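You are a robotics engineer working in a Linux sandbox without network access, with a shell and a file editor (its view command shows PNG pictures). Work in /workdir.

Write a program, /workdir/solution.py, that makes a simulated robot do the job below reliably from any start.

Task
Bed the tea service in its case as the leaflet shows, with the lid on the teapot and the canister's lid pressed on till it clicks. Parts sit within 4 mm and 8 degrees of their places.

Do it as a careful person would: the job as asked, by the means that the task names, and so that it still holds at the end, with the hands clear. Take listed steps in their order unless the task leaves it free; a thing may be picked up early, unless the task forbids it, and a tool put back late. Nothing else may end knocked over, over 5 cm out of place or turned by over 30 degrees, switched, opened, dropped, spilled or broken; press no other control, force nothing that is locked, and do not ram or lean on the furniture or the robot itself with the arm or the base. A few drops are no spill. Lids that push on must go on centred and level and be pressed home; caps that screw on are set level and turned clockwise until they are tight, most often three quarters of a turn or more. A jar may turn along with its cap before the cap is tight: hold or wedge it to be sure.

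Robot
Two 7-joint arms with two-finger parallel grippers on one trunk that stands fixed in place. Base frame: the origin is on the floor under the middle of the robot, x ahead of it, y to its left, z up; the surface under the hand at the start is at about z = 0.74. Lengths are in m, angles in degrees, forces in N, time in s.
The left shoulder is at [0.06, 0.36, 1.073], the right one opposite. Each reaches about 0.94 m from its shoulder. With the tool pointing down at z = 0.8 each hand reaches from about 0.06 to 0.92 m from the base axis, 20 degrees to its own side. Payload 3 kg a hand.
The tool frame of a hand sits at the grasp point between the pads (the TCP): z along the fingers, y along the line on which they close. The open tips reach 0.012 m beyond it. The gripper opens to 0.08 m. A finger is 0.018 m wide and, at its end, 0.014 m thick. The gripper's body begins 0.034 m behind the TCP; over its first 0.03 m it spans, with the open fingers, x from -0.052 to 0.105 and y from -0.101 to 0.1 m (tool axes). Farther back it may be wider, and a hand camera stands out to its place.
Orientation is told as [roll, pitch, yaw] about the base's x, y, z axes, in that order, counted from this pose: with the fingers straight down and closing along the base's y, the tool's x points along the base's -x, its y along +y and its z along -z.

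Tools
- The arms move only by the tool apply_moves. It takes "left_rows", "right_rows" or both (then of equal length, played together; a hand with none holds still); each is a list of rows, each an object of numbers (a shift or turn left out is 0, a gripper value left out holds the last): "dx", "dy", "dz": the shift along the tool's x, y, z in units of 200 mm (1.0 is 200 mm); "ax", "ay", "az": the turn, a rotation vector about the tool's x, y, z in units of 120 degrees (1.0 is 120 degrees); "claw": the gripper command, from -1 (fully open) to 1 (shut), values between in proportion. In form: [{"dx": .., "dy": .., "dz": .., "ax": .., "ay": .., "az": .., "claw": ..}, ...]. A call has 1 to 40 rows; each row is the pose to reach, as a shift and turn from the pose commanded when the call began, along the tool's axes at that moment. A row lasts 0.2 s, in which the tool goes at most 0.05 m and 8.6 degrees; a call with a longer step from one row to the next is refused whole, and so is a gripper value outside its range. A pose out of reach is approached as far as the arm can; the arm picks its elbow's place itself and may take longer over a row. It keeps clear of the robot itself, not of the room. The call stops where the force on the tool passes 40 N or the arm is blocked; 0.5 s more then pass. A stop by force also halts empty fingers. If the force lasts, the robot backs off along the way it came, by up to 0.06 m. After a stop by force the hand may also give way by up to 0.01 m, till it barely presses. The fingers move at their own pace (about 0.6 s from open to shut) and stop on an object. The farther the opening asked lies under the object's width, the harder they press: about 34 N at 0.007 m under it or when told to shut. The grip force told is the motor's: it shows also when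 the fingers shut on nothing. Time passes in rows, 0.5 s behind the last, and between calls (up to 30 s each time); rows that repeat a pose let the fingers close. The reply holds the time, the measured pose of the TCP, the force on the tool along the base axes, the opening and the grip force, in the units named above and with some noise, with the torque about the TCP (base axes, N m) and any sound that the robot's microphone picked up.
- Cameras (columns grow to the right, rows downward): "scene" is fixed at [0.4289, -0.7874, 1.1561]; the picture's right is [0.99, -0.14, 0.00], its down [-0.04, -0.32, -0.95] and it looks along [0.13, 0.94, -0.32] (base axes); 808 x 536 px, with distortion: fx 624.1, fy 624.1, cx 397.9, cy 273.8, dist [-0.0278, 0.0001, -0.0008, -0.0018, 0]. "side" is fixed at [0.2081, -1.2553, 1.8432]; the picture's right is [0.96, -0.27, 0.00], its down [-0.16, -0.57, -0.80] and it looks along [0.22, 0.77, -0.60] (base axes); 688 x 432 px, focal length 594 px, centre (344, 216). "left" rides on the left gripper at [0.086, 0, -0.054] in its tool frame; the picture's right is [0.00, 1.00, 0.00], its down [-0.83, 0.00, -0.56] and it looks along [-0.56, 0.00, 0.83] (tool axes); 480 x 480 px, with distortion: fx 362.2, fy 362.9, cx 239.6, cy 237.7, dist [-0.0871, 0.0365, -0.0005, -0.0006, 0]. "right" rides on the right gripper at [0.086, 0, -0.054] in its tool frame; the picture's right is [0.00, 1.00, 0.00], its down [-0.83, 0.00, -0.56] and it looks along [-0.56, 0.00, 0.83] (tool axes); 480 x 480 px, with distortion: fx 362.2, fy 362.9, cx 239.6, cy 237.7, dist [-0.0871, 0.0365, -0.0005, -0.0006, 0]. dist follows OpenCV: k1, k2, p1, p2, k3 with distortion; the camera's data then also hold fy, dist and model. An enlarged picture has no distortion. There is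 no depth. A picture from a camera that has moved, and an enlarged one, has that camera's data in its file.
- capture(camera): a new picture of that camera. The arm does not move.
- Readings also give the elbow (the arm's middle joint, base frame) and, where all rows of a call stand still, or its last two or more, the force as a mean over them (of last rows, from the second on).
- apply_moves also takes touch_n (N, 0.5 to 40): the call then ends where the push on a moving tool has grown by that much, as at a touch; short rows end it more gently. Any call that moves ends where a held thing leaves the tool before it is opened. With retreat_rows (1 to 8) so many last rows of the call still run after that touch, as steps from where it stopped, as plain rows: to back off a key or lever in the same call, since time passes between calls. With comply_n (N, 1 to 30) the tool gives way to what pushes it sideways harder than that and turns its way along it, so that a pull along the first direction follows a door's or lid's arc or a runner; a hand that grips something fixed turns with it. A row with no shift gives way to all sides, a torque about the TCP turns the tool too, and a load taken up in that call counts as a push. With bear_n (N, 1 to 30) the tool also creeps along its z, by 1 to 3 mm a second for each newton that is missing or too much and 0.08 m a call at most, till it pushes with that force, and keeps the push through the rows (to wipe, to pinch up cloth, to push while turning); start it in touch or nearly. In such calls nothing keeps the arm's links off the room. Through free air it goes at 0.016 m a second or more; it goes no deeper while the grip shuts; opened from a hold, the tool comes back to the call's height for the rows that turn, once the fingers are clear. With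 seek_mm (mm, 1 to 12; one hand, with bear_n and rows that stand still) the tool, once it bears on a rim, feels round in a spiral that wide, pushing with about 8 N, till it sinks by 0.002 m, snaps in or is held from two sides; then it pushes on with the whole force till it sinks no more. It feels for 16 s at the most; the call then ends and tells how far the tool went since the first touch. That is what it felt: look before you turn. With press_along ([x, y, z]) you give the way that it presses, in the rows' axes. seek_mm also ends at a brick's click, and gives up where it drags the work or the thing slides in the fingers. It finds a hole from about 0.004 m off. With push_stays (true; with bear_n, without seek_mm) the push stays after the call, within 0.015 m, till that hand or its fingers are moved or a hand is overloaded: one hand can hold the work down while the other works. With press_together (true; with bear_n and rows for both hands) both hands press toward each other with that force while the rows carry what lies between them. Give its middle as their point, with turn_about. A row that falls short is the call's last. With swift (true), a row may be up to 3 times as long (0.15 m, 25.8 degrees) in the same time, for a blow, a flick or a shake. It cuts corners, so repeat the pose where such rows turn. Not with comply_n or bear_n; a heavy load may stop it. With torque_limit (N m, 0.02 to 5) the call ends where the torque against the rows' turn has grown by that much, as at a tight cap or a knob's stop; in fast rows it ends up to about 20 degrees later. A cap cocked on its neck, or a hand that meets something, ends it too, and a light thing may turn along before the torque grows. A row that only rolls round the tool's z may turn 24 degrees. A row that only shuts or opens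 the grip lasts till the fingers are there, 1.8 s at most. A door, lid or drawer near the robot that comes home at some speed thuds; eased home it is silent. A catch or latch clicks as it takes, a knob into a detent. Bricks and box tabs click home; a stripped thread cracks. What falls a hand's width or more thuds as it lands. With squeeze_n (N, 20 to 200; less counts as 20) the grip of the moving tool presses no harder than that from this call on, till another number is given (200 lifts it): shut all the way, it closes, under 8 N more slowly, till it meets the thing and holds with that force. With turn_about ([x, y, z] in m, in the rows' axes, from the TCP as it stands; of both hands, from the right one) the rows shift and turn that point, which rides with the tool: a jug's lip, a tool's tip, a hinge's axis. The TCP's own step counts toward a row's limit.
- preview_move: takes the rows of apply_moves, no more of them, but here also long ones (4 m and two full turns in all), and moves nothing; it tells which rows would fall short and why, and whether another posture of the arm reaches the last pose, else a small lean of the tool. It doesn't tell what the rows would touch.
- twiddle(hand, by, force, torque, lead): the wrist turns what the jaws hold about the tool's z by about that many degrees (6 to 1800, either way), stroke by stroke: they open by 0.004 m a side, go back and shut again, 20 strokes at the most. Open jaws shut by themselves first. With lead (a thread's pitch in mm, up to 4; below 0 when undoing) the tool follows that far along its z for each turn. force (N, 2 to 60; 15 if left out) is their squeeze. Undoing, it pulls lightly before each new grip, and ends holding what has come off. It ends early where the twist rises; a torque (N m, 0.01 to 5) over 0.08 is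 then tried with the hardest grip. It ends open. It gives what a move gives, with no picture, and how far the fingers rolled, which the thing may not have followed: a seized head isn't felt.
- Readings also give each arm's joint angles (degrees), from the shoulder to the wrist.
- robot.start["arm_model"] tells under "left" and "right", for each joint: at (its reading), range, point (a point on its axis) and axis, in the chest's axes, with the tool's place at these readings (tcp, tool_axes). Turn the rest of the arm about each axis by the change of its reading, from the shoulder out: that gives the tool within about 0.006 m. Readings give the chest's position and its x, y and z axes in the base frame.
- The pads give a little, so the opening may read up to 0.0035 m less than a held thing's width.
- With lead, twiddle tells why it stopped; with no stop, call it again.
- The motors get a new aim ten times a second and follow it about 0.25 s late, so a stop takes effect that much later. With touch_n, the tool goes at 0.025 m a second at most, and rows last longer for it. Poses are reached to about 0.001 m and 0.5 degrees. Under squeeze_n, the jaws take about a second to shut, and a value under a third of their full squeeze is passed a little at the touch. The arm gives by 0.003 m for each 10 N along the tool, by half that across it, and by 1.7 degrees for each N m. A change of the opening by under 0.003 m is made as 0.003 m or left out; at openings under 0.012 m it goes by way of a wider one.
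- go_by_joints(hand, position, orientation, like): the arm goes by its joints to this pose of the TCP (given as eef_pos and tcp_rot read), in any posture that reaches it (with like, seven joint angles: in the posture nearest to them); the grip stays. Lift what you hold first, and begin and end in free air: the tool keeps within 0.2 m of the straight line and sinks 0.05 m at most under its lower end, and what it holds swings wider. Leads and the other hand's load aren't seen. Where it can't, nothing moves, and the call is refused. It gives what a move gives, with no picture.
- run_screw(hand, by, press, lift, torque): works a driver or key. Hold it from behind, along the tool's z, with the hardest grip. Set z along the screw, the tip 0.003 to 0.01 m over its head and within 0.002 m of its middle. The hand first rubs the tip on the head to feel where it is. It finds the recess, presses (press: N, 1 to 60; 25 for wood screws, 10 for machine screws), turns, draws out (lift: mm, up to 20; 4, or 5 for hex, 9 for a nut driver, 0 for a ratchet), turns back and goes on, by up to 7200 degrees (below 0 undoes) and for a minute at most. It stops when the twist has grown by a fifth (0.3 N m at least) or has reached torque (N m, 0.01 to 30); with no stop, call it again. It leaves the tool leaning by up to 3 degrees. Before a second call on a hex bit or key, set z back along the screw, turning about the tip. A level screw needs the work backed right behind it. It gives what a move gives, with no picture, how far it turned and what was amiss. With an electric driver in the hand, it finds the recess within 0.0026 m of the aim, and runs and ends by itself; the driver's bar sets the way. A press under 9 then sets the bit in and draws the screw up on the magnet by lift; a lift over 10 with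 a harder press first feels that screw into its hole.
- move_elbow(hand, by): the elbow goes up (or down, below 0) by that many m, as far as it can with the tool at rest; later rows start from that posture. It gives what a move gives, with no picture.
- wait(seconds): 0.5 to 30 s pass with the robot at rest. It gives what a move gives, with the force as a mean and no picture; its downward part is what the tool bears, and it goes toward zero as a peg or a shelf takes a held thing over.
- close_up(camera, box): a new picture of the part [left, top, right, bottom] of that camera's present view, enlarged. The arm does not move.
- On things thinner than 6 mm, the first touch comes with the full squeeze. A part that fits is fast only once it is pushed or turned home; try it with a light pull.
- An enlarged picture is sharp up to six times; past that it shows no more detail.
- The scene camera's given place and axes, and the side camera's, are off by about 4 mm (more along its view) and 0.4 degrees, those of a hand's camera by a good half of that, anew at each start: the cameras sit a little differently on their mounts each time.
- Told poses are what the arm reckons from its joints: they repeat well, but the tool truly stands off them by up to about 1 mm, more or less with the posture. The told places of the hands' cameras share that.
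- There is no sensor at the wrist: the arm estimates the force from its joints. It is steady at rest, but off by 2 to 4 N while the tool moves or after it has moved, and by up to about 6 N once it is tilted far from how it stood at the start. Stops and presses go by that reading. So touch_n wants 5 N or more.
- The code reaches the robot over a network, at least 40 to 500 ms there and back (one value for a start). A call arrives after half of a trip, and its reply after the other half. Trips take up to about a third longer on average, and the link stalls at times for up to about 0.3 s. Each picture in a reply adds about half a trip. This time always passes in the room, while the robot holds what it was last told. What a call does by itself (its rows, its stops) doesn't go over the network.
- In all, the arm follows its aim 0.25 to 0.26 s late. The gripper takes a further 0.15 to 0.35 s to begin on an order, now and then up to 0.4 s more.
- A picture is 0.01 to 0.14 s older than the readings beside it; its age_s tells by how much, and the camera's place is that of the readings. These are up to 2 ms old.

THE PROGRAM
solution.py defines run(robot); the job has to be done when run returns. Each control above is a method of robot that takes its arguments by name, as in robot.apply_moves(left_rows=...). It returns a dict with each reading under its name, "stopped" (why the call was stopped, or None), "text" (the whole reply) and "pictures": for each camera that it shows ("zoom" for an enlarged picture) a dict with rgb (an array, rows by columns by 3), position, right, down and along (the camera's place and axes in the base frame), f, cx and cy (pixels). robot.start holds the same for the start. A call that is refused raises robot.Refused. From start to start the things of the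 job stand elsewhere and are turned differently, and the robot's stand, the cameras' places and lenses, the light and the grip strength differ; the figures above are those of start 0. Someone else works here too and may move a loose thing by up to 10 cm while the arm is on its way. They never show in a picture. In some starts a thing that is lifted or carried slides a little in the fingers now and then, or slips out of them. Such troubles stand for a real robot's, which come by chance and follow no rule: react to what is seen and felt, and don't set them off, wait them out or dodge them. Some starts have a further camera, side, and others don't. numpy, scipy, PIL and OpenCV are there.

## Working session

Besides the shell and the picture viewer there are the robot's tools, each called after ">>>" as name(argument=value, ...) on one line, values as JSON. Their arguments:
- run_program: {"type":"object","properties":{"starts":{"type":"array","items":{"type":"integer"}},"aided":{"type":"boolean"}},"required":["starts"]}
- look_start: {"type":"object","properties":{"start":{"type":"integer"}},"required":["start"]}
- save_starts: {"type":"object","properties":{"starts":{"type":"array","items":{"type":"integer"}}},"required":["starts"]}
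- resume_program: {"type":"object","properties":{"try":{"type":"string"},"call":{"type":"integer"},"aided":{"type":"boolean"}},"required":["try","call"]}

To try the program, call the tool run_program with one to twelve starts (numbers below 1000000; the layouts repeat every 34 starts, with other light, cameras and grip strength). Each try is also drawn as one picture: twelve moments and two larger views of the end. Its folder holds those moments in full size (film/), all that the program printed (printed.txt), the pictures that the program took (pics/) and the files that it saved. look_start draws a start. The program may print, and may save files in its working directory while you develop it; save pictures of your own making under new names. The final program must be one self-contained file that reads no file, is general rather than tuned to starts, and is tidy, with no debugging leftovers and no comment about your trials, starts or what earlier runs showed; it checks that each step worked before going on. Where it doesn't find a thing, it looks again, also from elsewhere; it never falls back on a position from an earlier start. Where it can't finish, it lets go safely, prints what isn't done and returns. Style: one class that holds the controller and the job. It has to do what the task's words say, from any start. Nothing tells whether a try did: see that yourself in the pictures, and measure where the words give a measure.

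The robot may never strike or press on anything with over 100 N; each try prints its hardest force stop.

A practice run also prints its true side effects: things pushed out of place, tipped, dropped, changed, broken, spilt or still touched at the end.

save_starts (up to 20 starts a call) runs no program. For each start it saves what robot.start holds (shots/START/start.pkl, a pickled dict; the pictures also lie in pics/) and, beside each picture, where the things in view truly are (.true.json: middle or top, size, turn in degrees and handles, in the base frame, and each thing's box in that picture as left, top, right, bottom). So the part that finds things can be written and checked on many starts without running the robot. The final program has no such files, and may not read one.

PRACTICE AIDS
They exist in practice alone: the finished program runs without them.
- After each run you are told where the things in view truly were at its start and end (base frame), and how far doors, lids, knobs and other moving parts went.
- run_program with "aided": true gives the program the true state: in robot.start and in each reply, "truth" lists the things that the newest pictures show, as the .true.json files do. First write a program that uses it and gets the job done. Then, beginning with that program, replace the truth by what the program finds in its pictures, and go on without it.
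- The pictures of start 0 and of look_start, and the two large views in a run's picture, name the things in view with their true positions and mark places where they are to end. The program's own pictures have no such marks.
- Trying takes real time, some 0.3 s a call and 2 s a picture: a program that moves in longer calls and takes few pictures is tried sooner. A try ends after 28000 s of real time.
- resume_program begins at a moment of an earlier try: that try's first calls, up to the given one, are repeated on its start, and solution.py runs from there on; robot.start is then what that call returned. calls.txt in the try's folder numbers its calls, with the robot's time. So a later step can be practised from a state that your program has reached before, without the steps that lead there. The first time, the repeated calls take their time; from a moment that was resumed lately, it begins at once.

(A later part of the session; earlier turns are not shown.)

>>> run_program(starts=[124,125,126,127,128,129,130,131,132,133,134,135])

```text
start 124: the program ran to its end; ended at 388 s after 230 calls; force stops 0; side effects: none; picture: runs/028_start124/film.png
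truly, at the start (base frame, m): tea service case middle [0.467, 0.135, 0.756], turned 109.0 degrees; clay teapot middle [0.609, 0.368, 0.762], turned -25.0 degrees; clay teapot lid middle [0.616, -0.319, 0.751], turned -117.0 degrees; celadon pitcher middle [0.767, -0.075, 0.768], turned -93.0 degrees; tasting cup middle [0.512, 0.459, 0.758], turned -25.0 degrees; tasting cup middle [0.681, -0.123, 0.758], turned -153.0 degrees; tasting cup middle [0.587, -0.137, 0.758], turned 5.0 degrees; tasting cup middle [0.637, 0.489, 0.758], turned -96.0 degrees; sealed tea canister middle [0.733, 0.003, 0.766], turned 66.0 degrees; bamboo scoop middle [0.738, 0.179, 0.748], turned -154.0 degrees; tea canister lid middle [0.798, 0.353, 0.746], turned 95.0 degrees
truly, at the end (base frame, m): tea service case middle [0.467, 0.136, 0.756], turned 109.0 degrees; clay teapot middle [0.454, 0.054, 0.774], turned 109.0 degrees; clay teapot lid middle [0.452, 0.056, 0.8], turned -68.0 degrees; celadon pitcher middle [0.421, 0.147, 0.78], turned -89.0 degrees; tasting cup middle [0.491, 0.205, 0.77], turned -36.0 degrees; tasting cup middle [0.509, 0.152, 0.77], turned -164.0 degrees; tasting cup middle [0.527, 0.101, 0.77], turned 39.0 degrees; tasting cup middle [0.545, 0.048, 0.77], turned -107.0 degrees; sealed tea canister middle [0.397, 0.217, 0.778], turned 70.0 degrees; bamboo scoop middle [0.468, 0.254, 0.771], turned 109.0 degrees; tea canister lid middle [0.397, 0.217, 0.803], turned 69.0 degrees

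start 125: the program ran to its end; ended at 430 s after 234 calls; force stops 0; side effects: none; picture: runs/028_start125/film.png
truly, at the start (base frame, m): tea service case middle [0.394, 0.059, 0.756], turned 172.0 degrees; clay teapot middle [0.542, 0.374, 0.762], turned 8.0 degrees; clay teapot lid middle [0.36, -0.106, 0.751], turned -141.0 degrees; celadon pitcher middle [0.674, -0.262, 0.768], turned 44.0 degrees; tasting cup middle [0.724, 0.37, 0.758], turned -75.0 degrees; tasting cup middle [0.549, -0.119, 0.758], turned -65.0 degrees; tasting cup middle [0.657, -0.023, 0.758], turned 3.0 degrees; tasting cup middle [0.693, 0.259, 0.758], turned 26.0 degrees; sealed tea canister middle [0.767, 0.105, 0.766], turned 78.0 degrees; bamboo scoop middle [0.675, -0.091, 0.748], turned 98.0 degrees; tea canister lid middle [0.603, 0.166, 0.746], turned -14.0 degrees; leaflet middle [0.933, 0.051, 0.873], turned -89.0 degrees
truly, at the end (base frame, m): tea service case middle [0.393, 0.059, 0.756], turned 172.0 degrees; clay teapot middle [0.459, 0.009, 0.774], turned 172.0 degrees; clay teapot lid middle [0.458, 0.009, 0.8], turned -59.0 degrees; celadon pitcher middle [0.363, 0.024, 0.78], turned 141.0 degrees; tasting cup middle [0.507, 0.089, 0.77], turned -98.0 degrees; tasting cup middle [0.398, 0.104, 0.77], turned 17.0 degrees; tasting cup middle [0.452, 0.097, 0.77], turned 55.0 degrees; tasting cup middle [0.343, 0.111, 0.77], turned 33.0 degrees; sealed tea canister middle [0.289, 0.033, 0.778], turned -66.0 degrees; bamboo scoop middle [0.288, 0.115, 0.771], turned 172.0 degrees; tea canister lid middle [0.289, 0.033, 0.803], turned 53.0 degrees
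Trying again: the canister is in the fingers' way

start 126: the program ran to its end; ended at 354 s after 224 calls; force stops 0; side effects: none; picture: runs/028_start126/film.png
truly, at the start (base frame, m): tea service case middle [0.45, -0.071, 0.756], turned 166.0 degrees; clay teapot middle [0.593, 0.123, 0.762], turned -138.0 degrees; clay teapot lid middle [0.725, -0.386, 0.751], turned 119.0 degrees; celadon pitcher middle [0.66, -0.199, 0.768], turned -107.0 degrees; tasting cup middle [0.72, 0.15, 0.758], turned 36.0 degrees; tasting cup middle [0.579, -0.333, 0.758], turned 68.0 degrees; tasting cup middle [0.807, -0.118, 0.758], turned -156.0 degrees; tasting cup middle [0.682, 0.371, 0.758], turned -89.0 degrees; sealed tea canister middle [0.472, -0.314, 0.766], turned 65.0 degrees; bamboo scoop middle [0.69, -0.043, 0.748], turned -113.0 degrees; tea canister lid middle [0.545, 0.414, 0.746], turned 55.0 degrees
truly, at the end (base frame, m): tea service case middle [0.451, -0.07, 0.756], turned 165.0 degrees; clay teapot middle [0.512, -0.127, 0.774], turned 165.0 degrees; clay teapot lid middle [0.512, -0.126, 0.8], turned 89.0 degrees; celadon pitcher middle [0.417, -0.103, 0.78], turned 13.0 degrees; tasting cup middle [0.408, -0.013, 0.77], turned 36.0 degrees; tasting cup middle [0.514, -0.04, 0.77], turned 128.0 degrees; tasting cup middle [0.461, -0.026, 0.77], turned 174.0 degrees; tasting cup middle [0.567, -0.054, 0.77], turned -149.0 degrees; sealed tea canister middle [0.344, -0.083, 0.778], turned 171.0 degrees; bamboo scoop middle [0.353, -0.003, 0.771], turned 165.0 degrees; tea canister lid middle [0.344, -0.083, 0.803], turned 58.0 degrees

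start 127: the program ran to its end; ended at 372 s after 233 calls; force stops 0; side effects: none; picture: runs/028_start127/film.png
truly, at the start (base frame, m): tea service case middle [0.447, 0.111, 0.756], turned -82.0 degrees; clay teapot middle [0.575, 0.416, 0.762], turned -49.0 degrees; clay teapot lid middle [0.691, -0.028, 0.751], turned 134.0 degrees; celadon pitcher middle [0.616, -0.115, 0.768], turned -29.0 degrees; tasting cup middle [0.434, 0.363, 0.758], turned 130.0 degrees; tasting cup middle [0.675, -0.291, 0.758], turned -117.0 degrees; tasting cup middle [0.517, -0.116, 0.758], turned -24.0 degrees; tasting cup middle [0.74, 0.215, 0.758], turned 99.0 degrees; sealed tea canister middle [0.37, -0.09, 0.766], turned -85.0 degrees; bamboo scoop middle [0.711, 0.119, 0.748], turned 140.0 degrees; tea canister lid middle [0.757, 0.455, 0.746], turned -137.0 degrees; leaflet middle [0.97, 0.123, 0.873], turned -75.0 degrees
truly, at the end (base frame, m): tea service case middle [0.448, 0.109, 0.756], turned -82.0 degrees; clay teapot middle [0.476, 0.188, 0.774], turned -82.0 degrees; clay teapot lid middle [0.477, 0.187, 0.8], turned 138.0 degrees; celadon pitcher middle [0.491, 0.09, 0.78], turned 24.0 degrees; tasting cup middle [0.388, 0.21, 0.77], turned 169.0 degrees; tasting cup middle [0.396, 0.155, 0.77], turned -109.0 degrees; tasting cup middle [0.404, 0.101, 0.77], turned 0.0 degrees; tasting cup middle [0.411, 0.047, 0.77], turned 92.0 degrees; sealed tea canister middle [0.502, 0.016, 0.778], turned -62.0 degrees; bamboo scoop middle [0.424, -0.009, 0.771], turned -82.0 degrees; tea canister lid middle [0.502, 0.016, 0.803], turned 175.0 degrees
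Trying again: the green cup is not where it was

start 128: the program ran to its end; ended at 488 s after 292 calls; force stops 0; side effects: none; picture: runs/028_start128/film.png
truly, at the start (base frame, m): tea service case middle [0.591, -0.003, 0.756], turned -82.0 degrees; clay teapot middle [0.776, 0.402, 0.762], turned 173.0 degrees; clay teapot lid middle [0.726, -0.323, 0.751], turned 130.0 degrees; celadon pitcher middle [0.622, -0.347, 0.768], turned -116.0 degrees; tasting cup middle [0.55, 0.244, 0.758], turned -76.0 degrees; tasting cup middle [0.597, -0.259, 0.758], turned 80.0 degrees; tasting cup middle [0.851, -0.24, 0.758], turned -86.0 degrees; tasting cup middle [0.779, 0.1, 0.758], turned -150.0 degrees; sealed tea canister middle [0.699, -0.235, 0.766], turned -143.0 degrees; bamboo scoop middle [0.804, -0.029, 0.748], turned 65.0 degrees; tea canister lid middle [0.654, 0.222, 0.746], turned 44.0 degrees
truly, at the end (base frame, m): tea service case middle [0.591, -0.005, 0.756], turned -82.0 degrees; clay teapot middle [0.62, 0.074, 0.774], turned -81.0 degrees; clay teapot lid middle [0.62, 0.074, 0.8], turned 167.0 degrees; celadon pitcher middle [0.634, -0.023, 0.78], turned -108.0 degrees; tasting cup middle [0.532, 0.096, 0.77], turned -38.0 degrees; tasting cup middle [0.539, 0.041, 0.77], turned 88.0 degrees; tasting cup middle [0.548, -0.013, 0.77], turned -169.0 degrees; tasting cup middle [0.554, -0.067, 0.77], turned 128.0 degrees; sealed tea canister middle [0.645, -0.098, 0.778], turned -105.0 degrees; bamboo scoop middle [0.567, -0.121, 0.771], turned -82.0 degrees; tea canister lid middle [0.645, -0.098, 0.803], turned 22.0 degrees
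Trying again: the green cup slipped out of the fingers
Trying again: the scoop is not where it was

start 129: the program ran to its end; ended at 404 s after 227 calls; force stops 0; side effects: none; picture: runs/028_start129/film.png
truly, at the start (base frame, m): tea service case middle [0.411, 0.055, 0.756], turned 178.0 degrees; clay teapot middle [0.485, 0.388, 0.762], turned 174.0 degrees; clay teapot lid middle [0.699, 0.179, 0.751], turned -92.0 degrees; celadon pitcher middle [0.595, -0.202, 0.768], turned -17.0 degrees; tasting cup middle [0.488, 0.234, 0.758], turned -19.0 degrees; tasting cup middle [0.494, -0.31, 0.758], turned 4.0 degrees; tasting cup middle [0.321, -0.14, 0.758], turned -74.0 degrees; tasting cup middle [0.76, 0.079, 0.758], turned 140.0 degrees; sealed tea canister middle [0.61, -0.085, 0.766], turned -174.0 degrees; bamboo scoop middle [0.718, -0.082, 0.748], turned -54.0 degrees; tea canister lid middle [0.644, 0.381, 0.746], turned 10.0 degrees
truly, at the end (base frame, m): tea service case middle [0.411, 0.056, 0.756], turned 178.0 degrees; clay teapot middle [0.482, 0.012, 0.774], turned 178.0 degrees; clay teapot lid middle [0.483, 0.012, 0.8], turned -68.0 degrees; celadon pitcher middle [0.384, 0.017, 0.78], turned 71.0 degrees; tasting cup middle [0.355, 0.103, 0.77], turned 39.0 degrees; tasting cup middle [0.41, 0.101, 0.77], turned -43.0 degrees; tasting cup middle [0.466, 0.098, 0.77], turned -1.0 degrees; tasting cup middle [0.52, 0.097, 0.77], turned 108.0 degrees; sealed tea canister middle [0.308, 0.02, 0.778], turned 93.0 degrees; bamboo scoop middle [0.3, 0.101, 0.771], turned -2.0 degrees; tea canister lid middle [0.308, 0.02, 0.803], turned -98.0 degrees

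start 130: the program ran to its end; ended at 396 s after 251 calls; force stops 0; side effects: none; picture: runs/028_start130/film.png
truly, at the start (base frame, m): tea service case middle [0.651, 0.016, 0.756], turned -88.0 degrees; clay teapot middle [0.833, 0.074, 0.762], turned -132.0 degrees; clay teapot lid middle [0.709, -0.318, 0.751], turned 75.0 degrees; celadon pitcher middle [0.715, -0.23, 0.768], turned 171.0 degrees; tasting cup middle [0.6, 0.308, 0.758], turned 52.0 degrees; tasting cup middle [0.425, -0.261, 0.758], turned 77.0 degrees; tasting cup middle [0.681, -0.392, 0.758], turned -129.0 degrees; tasting cup middle [0.725, 0.213, 0.758], turned -31.0 degrees; sealed tea canister middle [0.473, 0.042, 0.766], turned -83.0 degrees; bamboo scoop middle [0.465, -0.057, 0.748], turned -12.0 degrees; tea canister lid middle [0.816, 0.255, 0.746], turned -63.0 degrees
truly, at the end (base frame, m): tea service case middle [0.652, 0.015, 0.756], turned -88.0 degrees; clay teapot middle [0.689, 0.088, 0.774], turned -88.0 degrees; clay teapot lid middle [0.69, 0.088, 0.8], turned 107.0 degrees; celadon pitcher middle [0.692, -0.009, 0.78], turned 173.0 degrees; tasting cup middle [0.603, 0.121, 0.77], turned 68.0 degrees; tasting cup middle [0.607, 0.011, 0.77], turned 124.0 degrees; tasting cup middle [0.605, 0.066, 0.77], turned -114.0 degrees; tasting cup middle [0.609, -0.044, 0.77], turned 15.0 degrees; sealed tea canister middle [0.694, -0.083, 0.778], turned -81.0 degrees; bamboo scoop middle [0.615, -0.098, 0.771], turned -88.0 degrees; tea canister lid middle [0.694, -0.083, 0.803], turned -121.0 degrees
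Trying again: the green cup is not where it was

start 131: the program ran to its end; ended at 432 s after 262 calls; force stops 0; side effects: none; picture: runs/028_start131/film.png
truly, at the start (base frame, m): tea service case middle [0.69, 0.069, 0.756], turned -90.0 degrees; clay teapot middle [0.558, 0.305, 0.762], turned -159.0 degrees; clay teapot lid middle [0.821, -0.053, 0.751], turned 179.0 degrees; celadon pitcher middle [0.446, -0.019, 0.768], turned 10.0 degrees; tasting cup middle [0.699, 0.402, 0.758], turned -7.0 degrees; tasting cup middle [0.534, -0.242, 0.758], turned -48.0 degrees; tasting cup middle [0.676, -0.301, 0.758], turned 131.0 degrees; tasting cup middle [0.852, 0.084, 0.758], turned -152.0 degrees; sealed tea canister middle [0.655, -0.127, 0.766], turned 83.0 degrees; bamboo scoop middle [0.524, 0.152, 0.748], turned 65.0 degrees; tea canister lid middle [0.84, 0.336, 0.746], turned 70.0 degrees
truly, at the end (base frame, m): tea service case middle [0.69, 0.068, 0.756], turned -90.0 degrees; clay teapot middle [0.73, 0.142, 0.774], turned -89.0 degrees; clay teapot lid middle [0.73, 0.139, 0.8], turned 89.0 degrees; celadon pitcher middle [0.731, 0.042, 0.78], turned 24.0 degrees; tasting cup middle [0.645, 0.176, 0.77], turned -7.0 degrees; tasting cup middle [0.645, 0.066, 0.77], turned -4.0 degrees; tasting cup middle [0.645, 0.121, 0.77], turned 175.0 degrees; tasting cup middle [0.645, 0.011, 0.77], turned -153.0 degrees; sealed tea canister middle [0.73, -0.032, 0.778], turned 84.0 degrees; bamboo scoop middle [0.65, -0.044, 0.771], turned 90.0 degrees; tea canister lid middle [0.73, -0.032, 0.803], turned 55.0 degrees

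start 132: the program ran to its end; ended at 452 s after 274 calls; force stops 0; side effects: none; picture: runs/028_start132/film.png
truly, at the start (base frame, m): tea service case middle [0.59, 0.0, 0.756], turned -90.0 degrees; clay teapot middle [0.613, 0.218, 0.762], turned 172.0 degrees; clay teapot lid middle [0.437, -0.164, 0.751], turned -59.0 degrees; celadon pitcher middle [0.645, -0.251, 0.768], turned 58.0 degrees; tasting cup middle [0.757, -0.103, 0.758], turned -82.0 degrees; tasting cup middle [0.636, -0.354, 0.758], turned -79.0 degrees; tasting cup middle [0.453, 0.047, 0.758], turned -147.0 degrees; tasting cup middle [0.774, -0.021, 0.758], turned 54.0 degrees; sealed tea canister middle [0.351, -0.151, 0.766], turned -86.0 degrees; bamboo scoop middle [0.758, 0.087, 0.748], turned 126.0 degrees; tea canister lid middle [0.616, 0.315, 0.746], turned 76.0 degrees
truly, at the end (base frame, m): tea service case middle [0.59, -0.001, 0.756], turned -90.0 degrees; clay teapot middle [0.63, 0.073, 0.774], turned -89.0 degrees; clay teapot lid middle [0.631, 0.072, 0.8], turned 2.0 degrees; celadon pitcher middle [0.63, -0.025, 0.78], turned 58.0 degrees; tasting cup middle [0.546, 0.108, 0.77], turned -8.0 degrees; tasting cup middle [0.546, -0.003, 0.77], turned 157.0 degrees; tasting cup middle [0.545, 0.052, 0.77], turned 124.0 degrees; tasting cup middle [0.545, -0.057, 0.77], turned 118.0 degrees; sealed tea canister middle [0.63, -0.1, 0.778], turned -86.0 degrees; bamboo scoop middle [0.55, -0.112, 0.771], turned -90.0 degrees; tea canister lid middle [0.63, -0.1, 0.803], turned 46.0 degrees
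Trying again: the green cup slipped out of the fingers

start 133: the program ran to its end; ended at 751 s after 341 calls; force stops 0; side effects: none; picture: runs/028_start133/film.png
truly, at the start (base frame, m): tea service case middle [0.462, 0.053, 0.756], turned -9.0 degrees; clay teapot middle [0.511, 0.285, 0.762], turned 23.0 degrees; clay teapot lid middle [0.461, -0.126, 0.751], turned -13.0 degrees; celadon pitcher middle [0.596, -0.41, 0.768], turned 61.0 degrees; tasting cup middle [0.699, 0.131, 0.758], turned -10.0 degrees; tasting cup middle [0.384, -0.299, 0.758], turned 145.0 degrees; tasting cup middle [0.656, -0.259, 0.758], turned -96.0 degrees; tasting cup middle [0.743, 0.309, 0.758], turned -70.0 degrees; sealed tea canister middle [0.88, -0.252, 0.766], turned -39.0 degrees; bamboo scoop middle [0.72, -0.061, 0.748], turned 5.0 degrees; tea canister lid middle [0.794, 0.162, 0.746], turned -115.0 degrees
truly, at the end (base frame, m): tea service case middle [0.463, 0.053, 0.756], turned -9.0 degrees; clay teapot middle [0.398, 0.105, 0.774], turned -10.0 degrees; clay teapot lid middle [0.399, 0.105, 0.8], turned 69.0 degrees; celadon pitcher middle [0.495, 0.089, 0.78], turned 157.0 degrees; tasting cup middle [0.35, 0.025, 0.77], turned -79.0 degrees; tasting cup middle [0.403, 0.017, 0.77], turned -116.0 degrees; tasting cup middle [0.459, 0.008, 0.77], turned 0.0 degrees; tasting cup middle [0.513, -0.001, 0.77], turned 87.0 degrees; sealed tea canister middle [0.569, 0.076, 0.778], turned 30.0 degrees; bamboo scoop middle [0.568, -0.004, 0.771], turned -9.0 degrees; tea canister lid middle [0.569, 0.076, 0.803], turned -109.0 degrees
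Trying again: the canister slipped out of the fingers
Trying again: the canister is not where it was
Trying again: the canister slipped out of the fingers
Trying again: the white cup slipped out of the fingers

start 134: the program ran to its end; ended at 486 s after 262 calls; force stops 0; side effects: none; picture: runs/028_start134/film.png
truly, at the start (base frame, m): tea service case middle [0.652, 0.024, 0.756], turned -93.0 degrees; clay teapot middle [0.749, 0.398, 0.762], turned 73.0 degrees; clay teapot lid middle [0.51, -0.187, 0.751], turned -52.0 degrees; celadon pitcher middle [0.642, -0.201, 0.768], turned 31.0 degrees; tasting cup middle [0.644, 0.288, 0.758], turned -165.0 degrees; tasting cup middle [0.417, 0.003, 0.758], turned -7.0 degrees; tasting cup middle [0.692, -0.291, 0.758], turned 122.0 degrees; tasting cup middle [0.418, 0.201, 0.758], turned -148.0 degrees; sealed tea canister middle [0.468, 0.097, 0.766], turned -98.0 degrees; bamboo scoop middle [0.418, -0.289, 0.748], turned -31.0 degrees; tea canister lid middle [0.854, 0.251, 0.746], turned 124.0 degrees
truly, at the end (base frame, m): tea service case middle [0.653, 0.024, 0.756], turned -93.0 degrees; clay teapot middle [0.696, 0.095, 0.774], turned -95.0 degrees; clay teapot lid middle [0.698, 0.094, 0.8], turned 5.0 degrees; celadon pitcher middle [0.692, -0.003, 0.78], turned 28.0 degrees; tasting cup middle [0.605, -0.031, 0.77], turned -138.0 degrees; tasting cup middle [0.608, 0.024, 0.77], turned 5.0 degrees; tasting cup middle [0.611, 0.078, 0.77], turned 130.0 degrees; tasting cup middle [0.613, 0.134, 0.77], turned -135.0 degrees; sealed tea canister middle [0.688, -0.078, 0.778], turned -103.0 degrees; bamboo scoop middle [0.608, -0.085, 0.771], turned -93.0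 degrees; tea canister lid middle [0.688, -0.078, 0.803], turned -134.0 degrees

start 135: the program ran to its end; ended at 383 s after 230 calls; force stops 0; side effects: none; picture: runs/028_start135/film.png
truly, at the start (base frame, m): tea service case middle [0.59, 0.0, 0.756], turned -90.0 degrees; clay teapot middle [0.476, 0.248, 0.762], turned 25.0 degrees; clay teapot lid middle [0.767, -0.328, 0.751], turned -167.0 degrees; celadon pitcher middle [0.608, -0.278, 0.768], turned 103.0 degrees; tasting cup middle [0.733, 0.153, 0.758], turned 143.0 degrees; tasting cup middle [0.678, -0.263, 0.758], turned -4.0 degrees; tasting cup middle [0.398, -0.035, 0.758], turned -69.0 degrees; tasting cup middle [0.648, 0.276, 0.758], turned -156.0 degrees; sealed tea canister middle [0.727, 0.044, 0.766], turned -166.0 degrees; bamboo scoop middle [0.463, -0.21, 0.748], turned 127.0 degrees; tea canister lid middle [0.674, 0.364, 0.746], turned -179.0 degrees
truly, at the end (base frame, m): tea service case middle [0.591, -0.002, 0.756], turned -90.0 degrees; clay teapot middle [0.63, 0.071, 0.774], turned -90.0 degrees; clay teapot lid middle [0.63, 0.071, 0.8], turned -77.0 degrees; celadon pitcher middle [0.63, -0.027, 0.78], turned 149.0 degrees; tasting cup middle [0.547, -0.059, 0.77], turned 113.0 degrees; tasting cup middle [0.545, 0.05, 0.77], turned -3.0 degrees; tasting cup middle [0.546, -0.004, 0.77], turned -54.0 degrees; tasting cup middle [0.545, 0.106, 0.77], turned -142.0 degrees; sealed tea canister middle [0.631, -0.102, 0.778], turned 150.0 degrees; bamboo scoop middle [0.551, -0.114, 0.771], turned 90.0 degrees; tea canister lid middle [0.631, -0.102, 0.803], turned 166.0 degrees
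```

```bash
cd /workdir && cat src/*.py | cmp - solution.py && echo "solution.py = clean build"; ls runs/028_start133 runs/028_start133/film; for s in $(seq 124 135); do echo "-- $s"; cat runs/028_start$s/printed.txt; done; grep -c snap runs/028_start*/calls.txt; tail -5 runs/028_start133/calls.txt | cut -c1-250
```

```text
solution.py = clean build
runs/028_start133:
calls.txt
film
film.png
pics
printed.txt
solution.py

runs/028_start133/film:
00_0s.png
01_34s.png
02_74s.png
03_101s.png
04_129s.png
05_167s.png
06_236s.png
07_302s.png
08_378s.png
09_468s.png
10_658s.png
11_751s.png
-- 124
-- 125
Trying again: the canister is in the fingers' way
-- 126
-- 127
Trying again: the green cup is not where it was
-- 128
Trying again: the green cup slipped out of the fingers
Trying again: the scoop is not where it was
-- 129
-- 130
Trying again: the green cup is not where it was
-- 131
-- 132
Trying again: the green cup slipped out of the fingers
-- 133
Trying again: the canister slipped out of the fingers
Trying again: the canister is not where it was
Trying again: the canister slipped out of the fingers
Trying again: the white cup slipped out of the fingers
-- 134
-- 135
runs/028_start124/calls.txt:0
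runs/028_start125/calls.txt:0
runs/028_start126/calls.txt:0
runs/028_start127/calls.txt:0
runs/028_start128/calls.txt:0
runs/028_start129/calls.txt:0
runs/028_start130/calls.txt:0
runs/028_start131/calls.txt:0
runs/028_start132/calls.txt:0
runs/028_start133/calls.txt:0
runs/028_start134/calls.txt:0
runs/028_start135/calls.txt:0
337 743.1 s capture
338 743.7 s capture
339 744.4 s capture
340 745.1 s capture
341 751.2 s apply_moves
```

View /workdir/runs/028_start133/film.png

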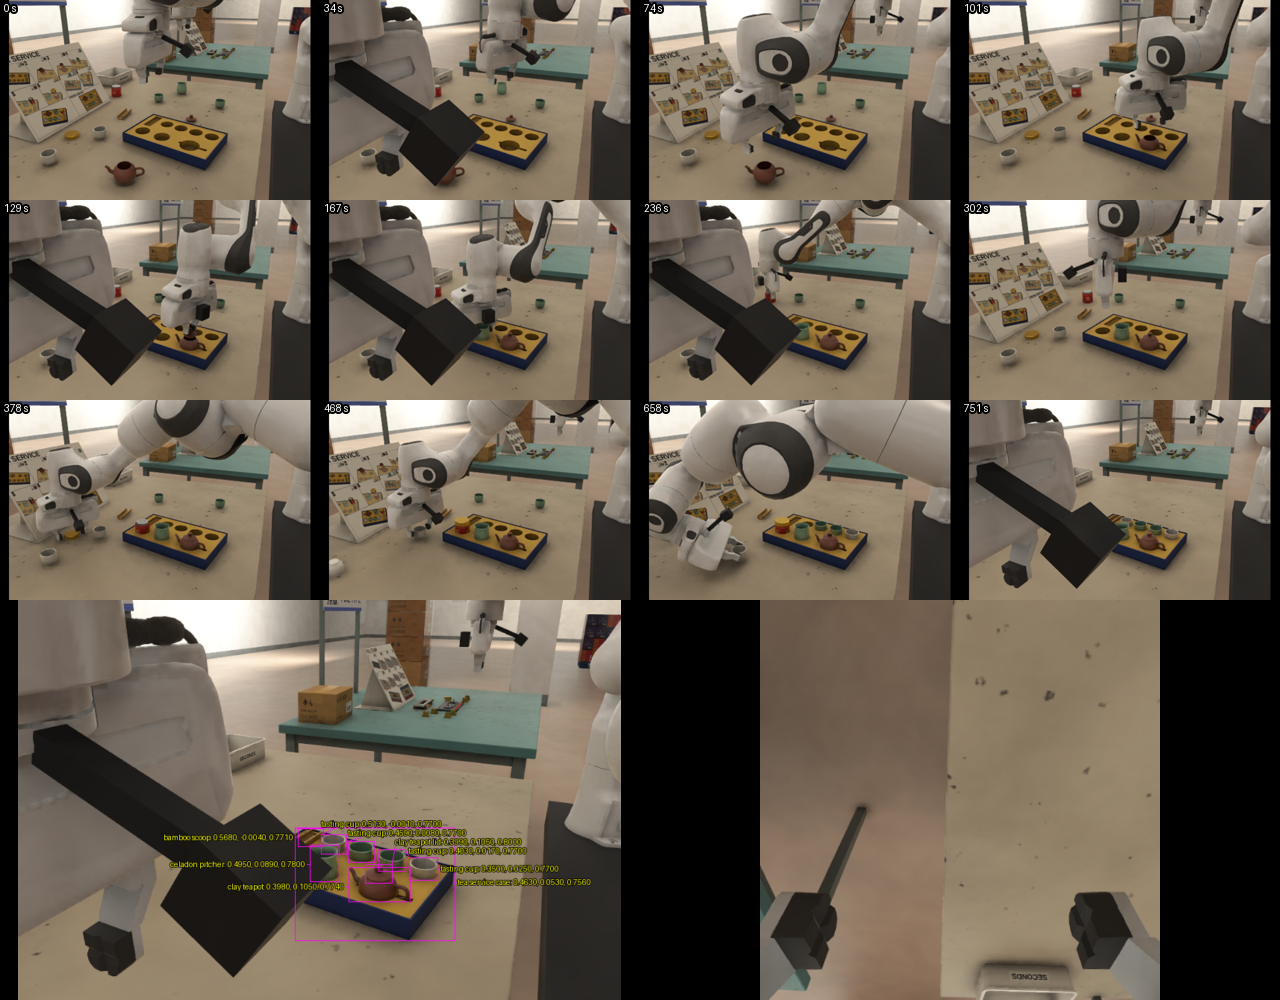

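```bash
cd /workdir && cat > tools/ends.py <<'E'
"""Measures end states (copied from run_program's reply) against the seats."""
import sys, numpy as np
# case x y yaw | teapot x y z yaw | lid x y z | pitcher | 4 cups | canister | scoop x y z yaw | canister lid
def wrap(a,p): return (a+p/2)%p-p/2
for line in open(sys.argv[1]):
    f=[np.array(g.split(),float) for g in line.split('|')]
    s,c,tp,tl,pi,*cups,ca,sc,cl=f
    a=np.radians(c[2]); R=np.array([[np.cos(a),np.sin(a)],[-np.sin(a),np.cos(a)]])
    loc=lambda p:R@(p[:2]-c[:2])
    cs=sorted(cups,key=lambda p:loc(p)[0])
    items=[('teapot',tp,(-72,40),774),('tlid',tl,(-72,40),800),('pitcher',pi,(25,40),780),('can',ca,(100,40),778),('clid',cl,(100,40),803),('scoop',sc,(112,-40),771)]+[(f'cup{i}',p,(x,-45),770) for i,(p,x) in enumerate(zip(cs,(-108,-53,2,57)))]
    e={n:np.linalg.norm(loc(p)-seat) for n,p,seat,z in items}
    dz=max(abs(p[2]-z) for n,p,seat,z in items)
    w=max(e,key=e.get)
    order=[next(i for i,q in enumerate(cups) if q is p) for p in cs]
    print(int(s[0]),f"worst xy {e[w]:.1f} mm ({w})  worst dz {dz:.0f}  teapot yaw {wrap(tp[3]-c[2],360):.0f}  scoop yaw {wrap(sc[3]-c[2],180):.0f}  cups(list index by seat) {order}")
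E
cat > /tmp/e028.txt <<'E'
124|467 136 109|454 54 774 109|452 56 800|421 147 780|491 205 770|509 152 770|527 101 770|545 48 770|397 217 778|468 254 771 109|397 217 803
125|393 59 172|459 9 774 172|458 9 800|363 24 780|507 89 770|398 104 770|452 97 770|343 111 770|289 33 778|288 115 771 172|289 33 803
126|451 -70 165|512 -127 774 165|512 -126 800|417 -103 780|408 -13 770|514 -40 770|461 -26 770|567 -54 770|344 -83 778|353 -3 771 165|344 -83 803
127|448 109 -82|476 188 774 -82|477 187 800|491 90 780|388 210 770|396 155 770|404 101 770|411 47 770|502 16 778|424 -9 771 -82|502 16 803
128|591 -5 -82|620 74 774 -81|620 74 800|634 -23 780|532 96 770|539 41 770|548 -13 770|554 -67 770|645 -98 778|567 -121 771 -82|645 -98 803
129|411 56 178|482 12 774 178|483 12 800|384 17 780|355 103 770|410 101 770|466 98 770|520 97 770|308 20 778|300 101 771 -2|308 20 803
130|652 15 -88|689 88 774 -88|690 88 800|692 -9 780|603 121 770|607 11 770|605 66 770|609 -44 770|694 -83 778|615 -98 771 -88|694 -83 803
131|690 68 -90|730 142 774 -89|730 139 800|731 42 780|645 176 770|645 66 770|645 121 770|645 11 770|730 -32 778|650 -44 771 90|730 -32 803
132|590 -1 -90|630 73 774 -89|631 72 800|630 -25 780|546 108 770|546 -3 770|545 52 770|545 -57 770|630 -100 778|550 -112 771 -90|630 -100 803
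133|463 53 -9|398 105 774 -10|399 105 800|495 89 780|350 25 770|403 17 770|459 8 770|513 -1 770|569 76 778|568 -4 771 -9|569 76 803
134|653 24 -93|696 95 774 -95|698 94 800|692 -3 780|605 -31 770|608 24 770|611 78 770|613 134 770|688 -78 778|608 -85 771 -93|688 -78 803
135|591 -2 -90|630 71 774 -90|630 71 800|630 -27 780|547 -59 770|545 50 770|546 -4 770|545 106 770|631 -102 778|551 -114 771 90|631 -102 803
E
python tools/ends.py /tmp/e028.txt; ls runs/028_start133/pics | tail -12
```

```text
124 worst xy 1.6 mm (teapot)  worst dz 0  teapot yaw 0  scoop yaw 0  cups(list index by seat) [3, 2, 1, 0]
125 worst xy 1.2 mm (pitcher)  worst dz 0  teapot yaw 0  scoop yaw 0  cups(list index by seat) [0, 2, 1, 3]
126 worst xy 2.2 mm (tlid)  worst dz 0  teapot yaw 0  scoop yaw 0  cups(list index by seat) [3, 1, 2, 0]
127 worst xy 2.7 mm (teapot)  worst dz 0  teapot yaw 0  scoop yaw 0  cups(list index by seat) [0, 1, 2, 3]
128 worst xy 2.2 mm (teapot)  worst dz 0  teapot yaw 1  scoop yaw 0  cups(list index by seat) [0, 1, 2, 3]
129 worst xy 2.1 mm (tlid)  worst dz 0  teapot yaw 0  scoop yaw 0  cups(list index by seat) [3, 2, 1, 0]
130 worst xy 1.6 mm (can)  worst dz 0  teapot yaw 0  scoop yaw 0  cups(list index by seat) [0, 2, 1, 3]
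131 worst xy 2.0 mm (teapot)  worst dz 0  teapot yaw 1  scoop yaw 0  cups(list index by seat) [0, 2, 1, 3]
132 worst xy 2.0 mm (teapot)  worst dz 0  teapot yaw 1  scoop yaw 0  cups(list index by seat) [0, 2, 1, 3]
133 worst xy 1.5 mm (tlid)  worst dz 0  teapot yaw -1  scoop yaw 0  cups(list index by seat) [0, 1, 2, 3]
134 worst xy 1.4 mm (teapot)  worst dz 0  teapot yaw -2  scoop yaw 0  cups(list index by seat) [3, 2, 1, 0]
135 worst xy 1.4 mm (cup1)  worst dz 0  teapot yaw 0  scoop yaw 0  cups(list index by seat) [3, 1, 2, 0]
383_right.json
383_right.png
384_right.json
384_right.png
385_right.json
385_right.png
386_right.json
386_right.png
387_right.json
387_right.png
388_right.json
388_right.png
```

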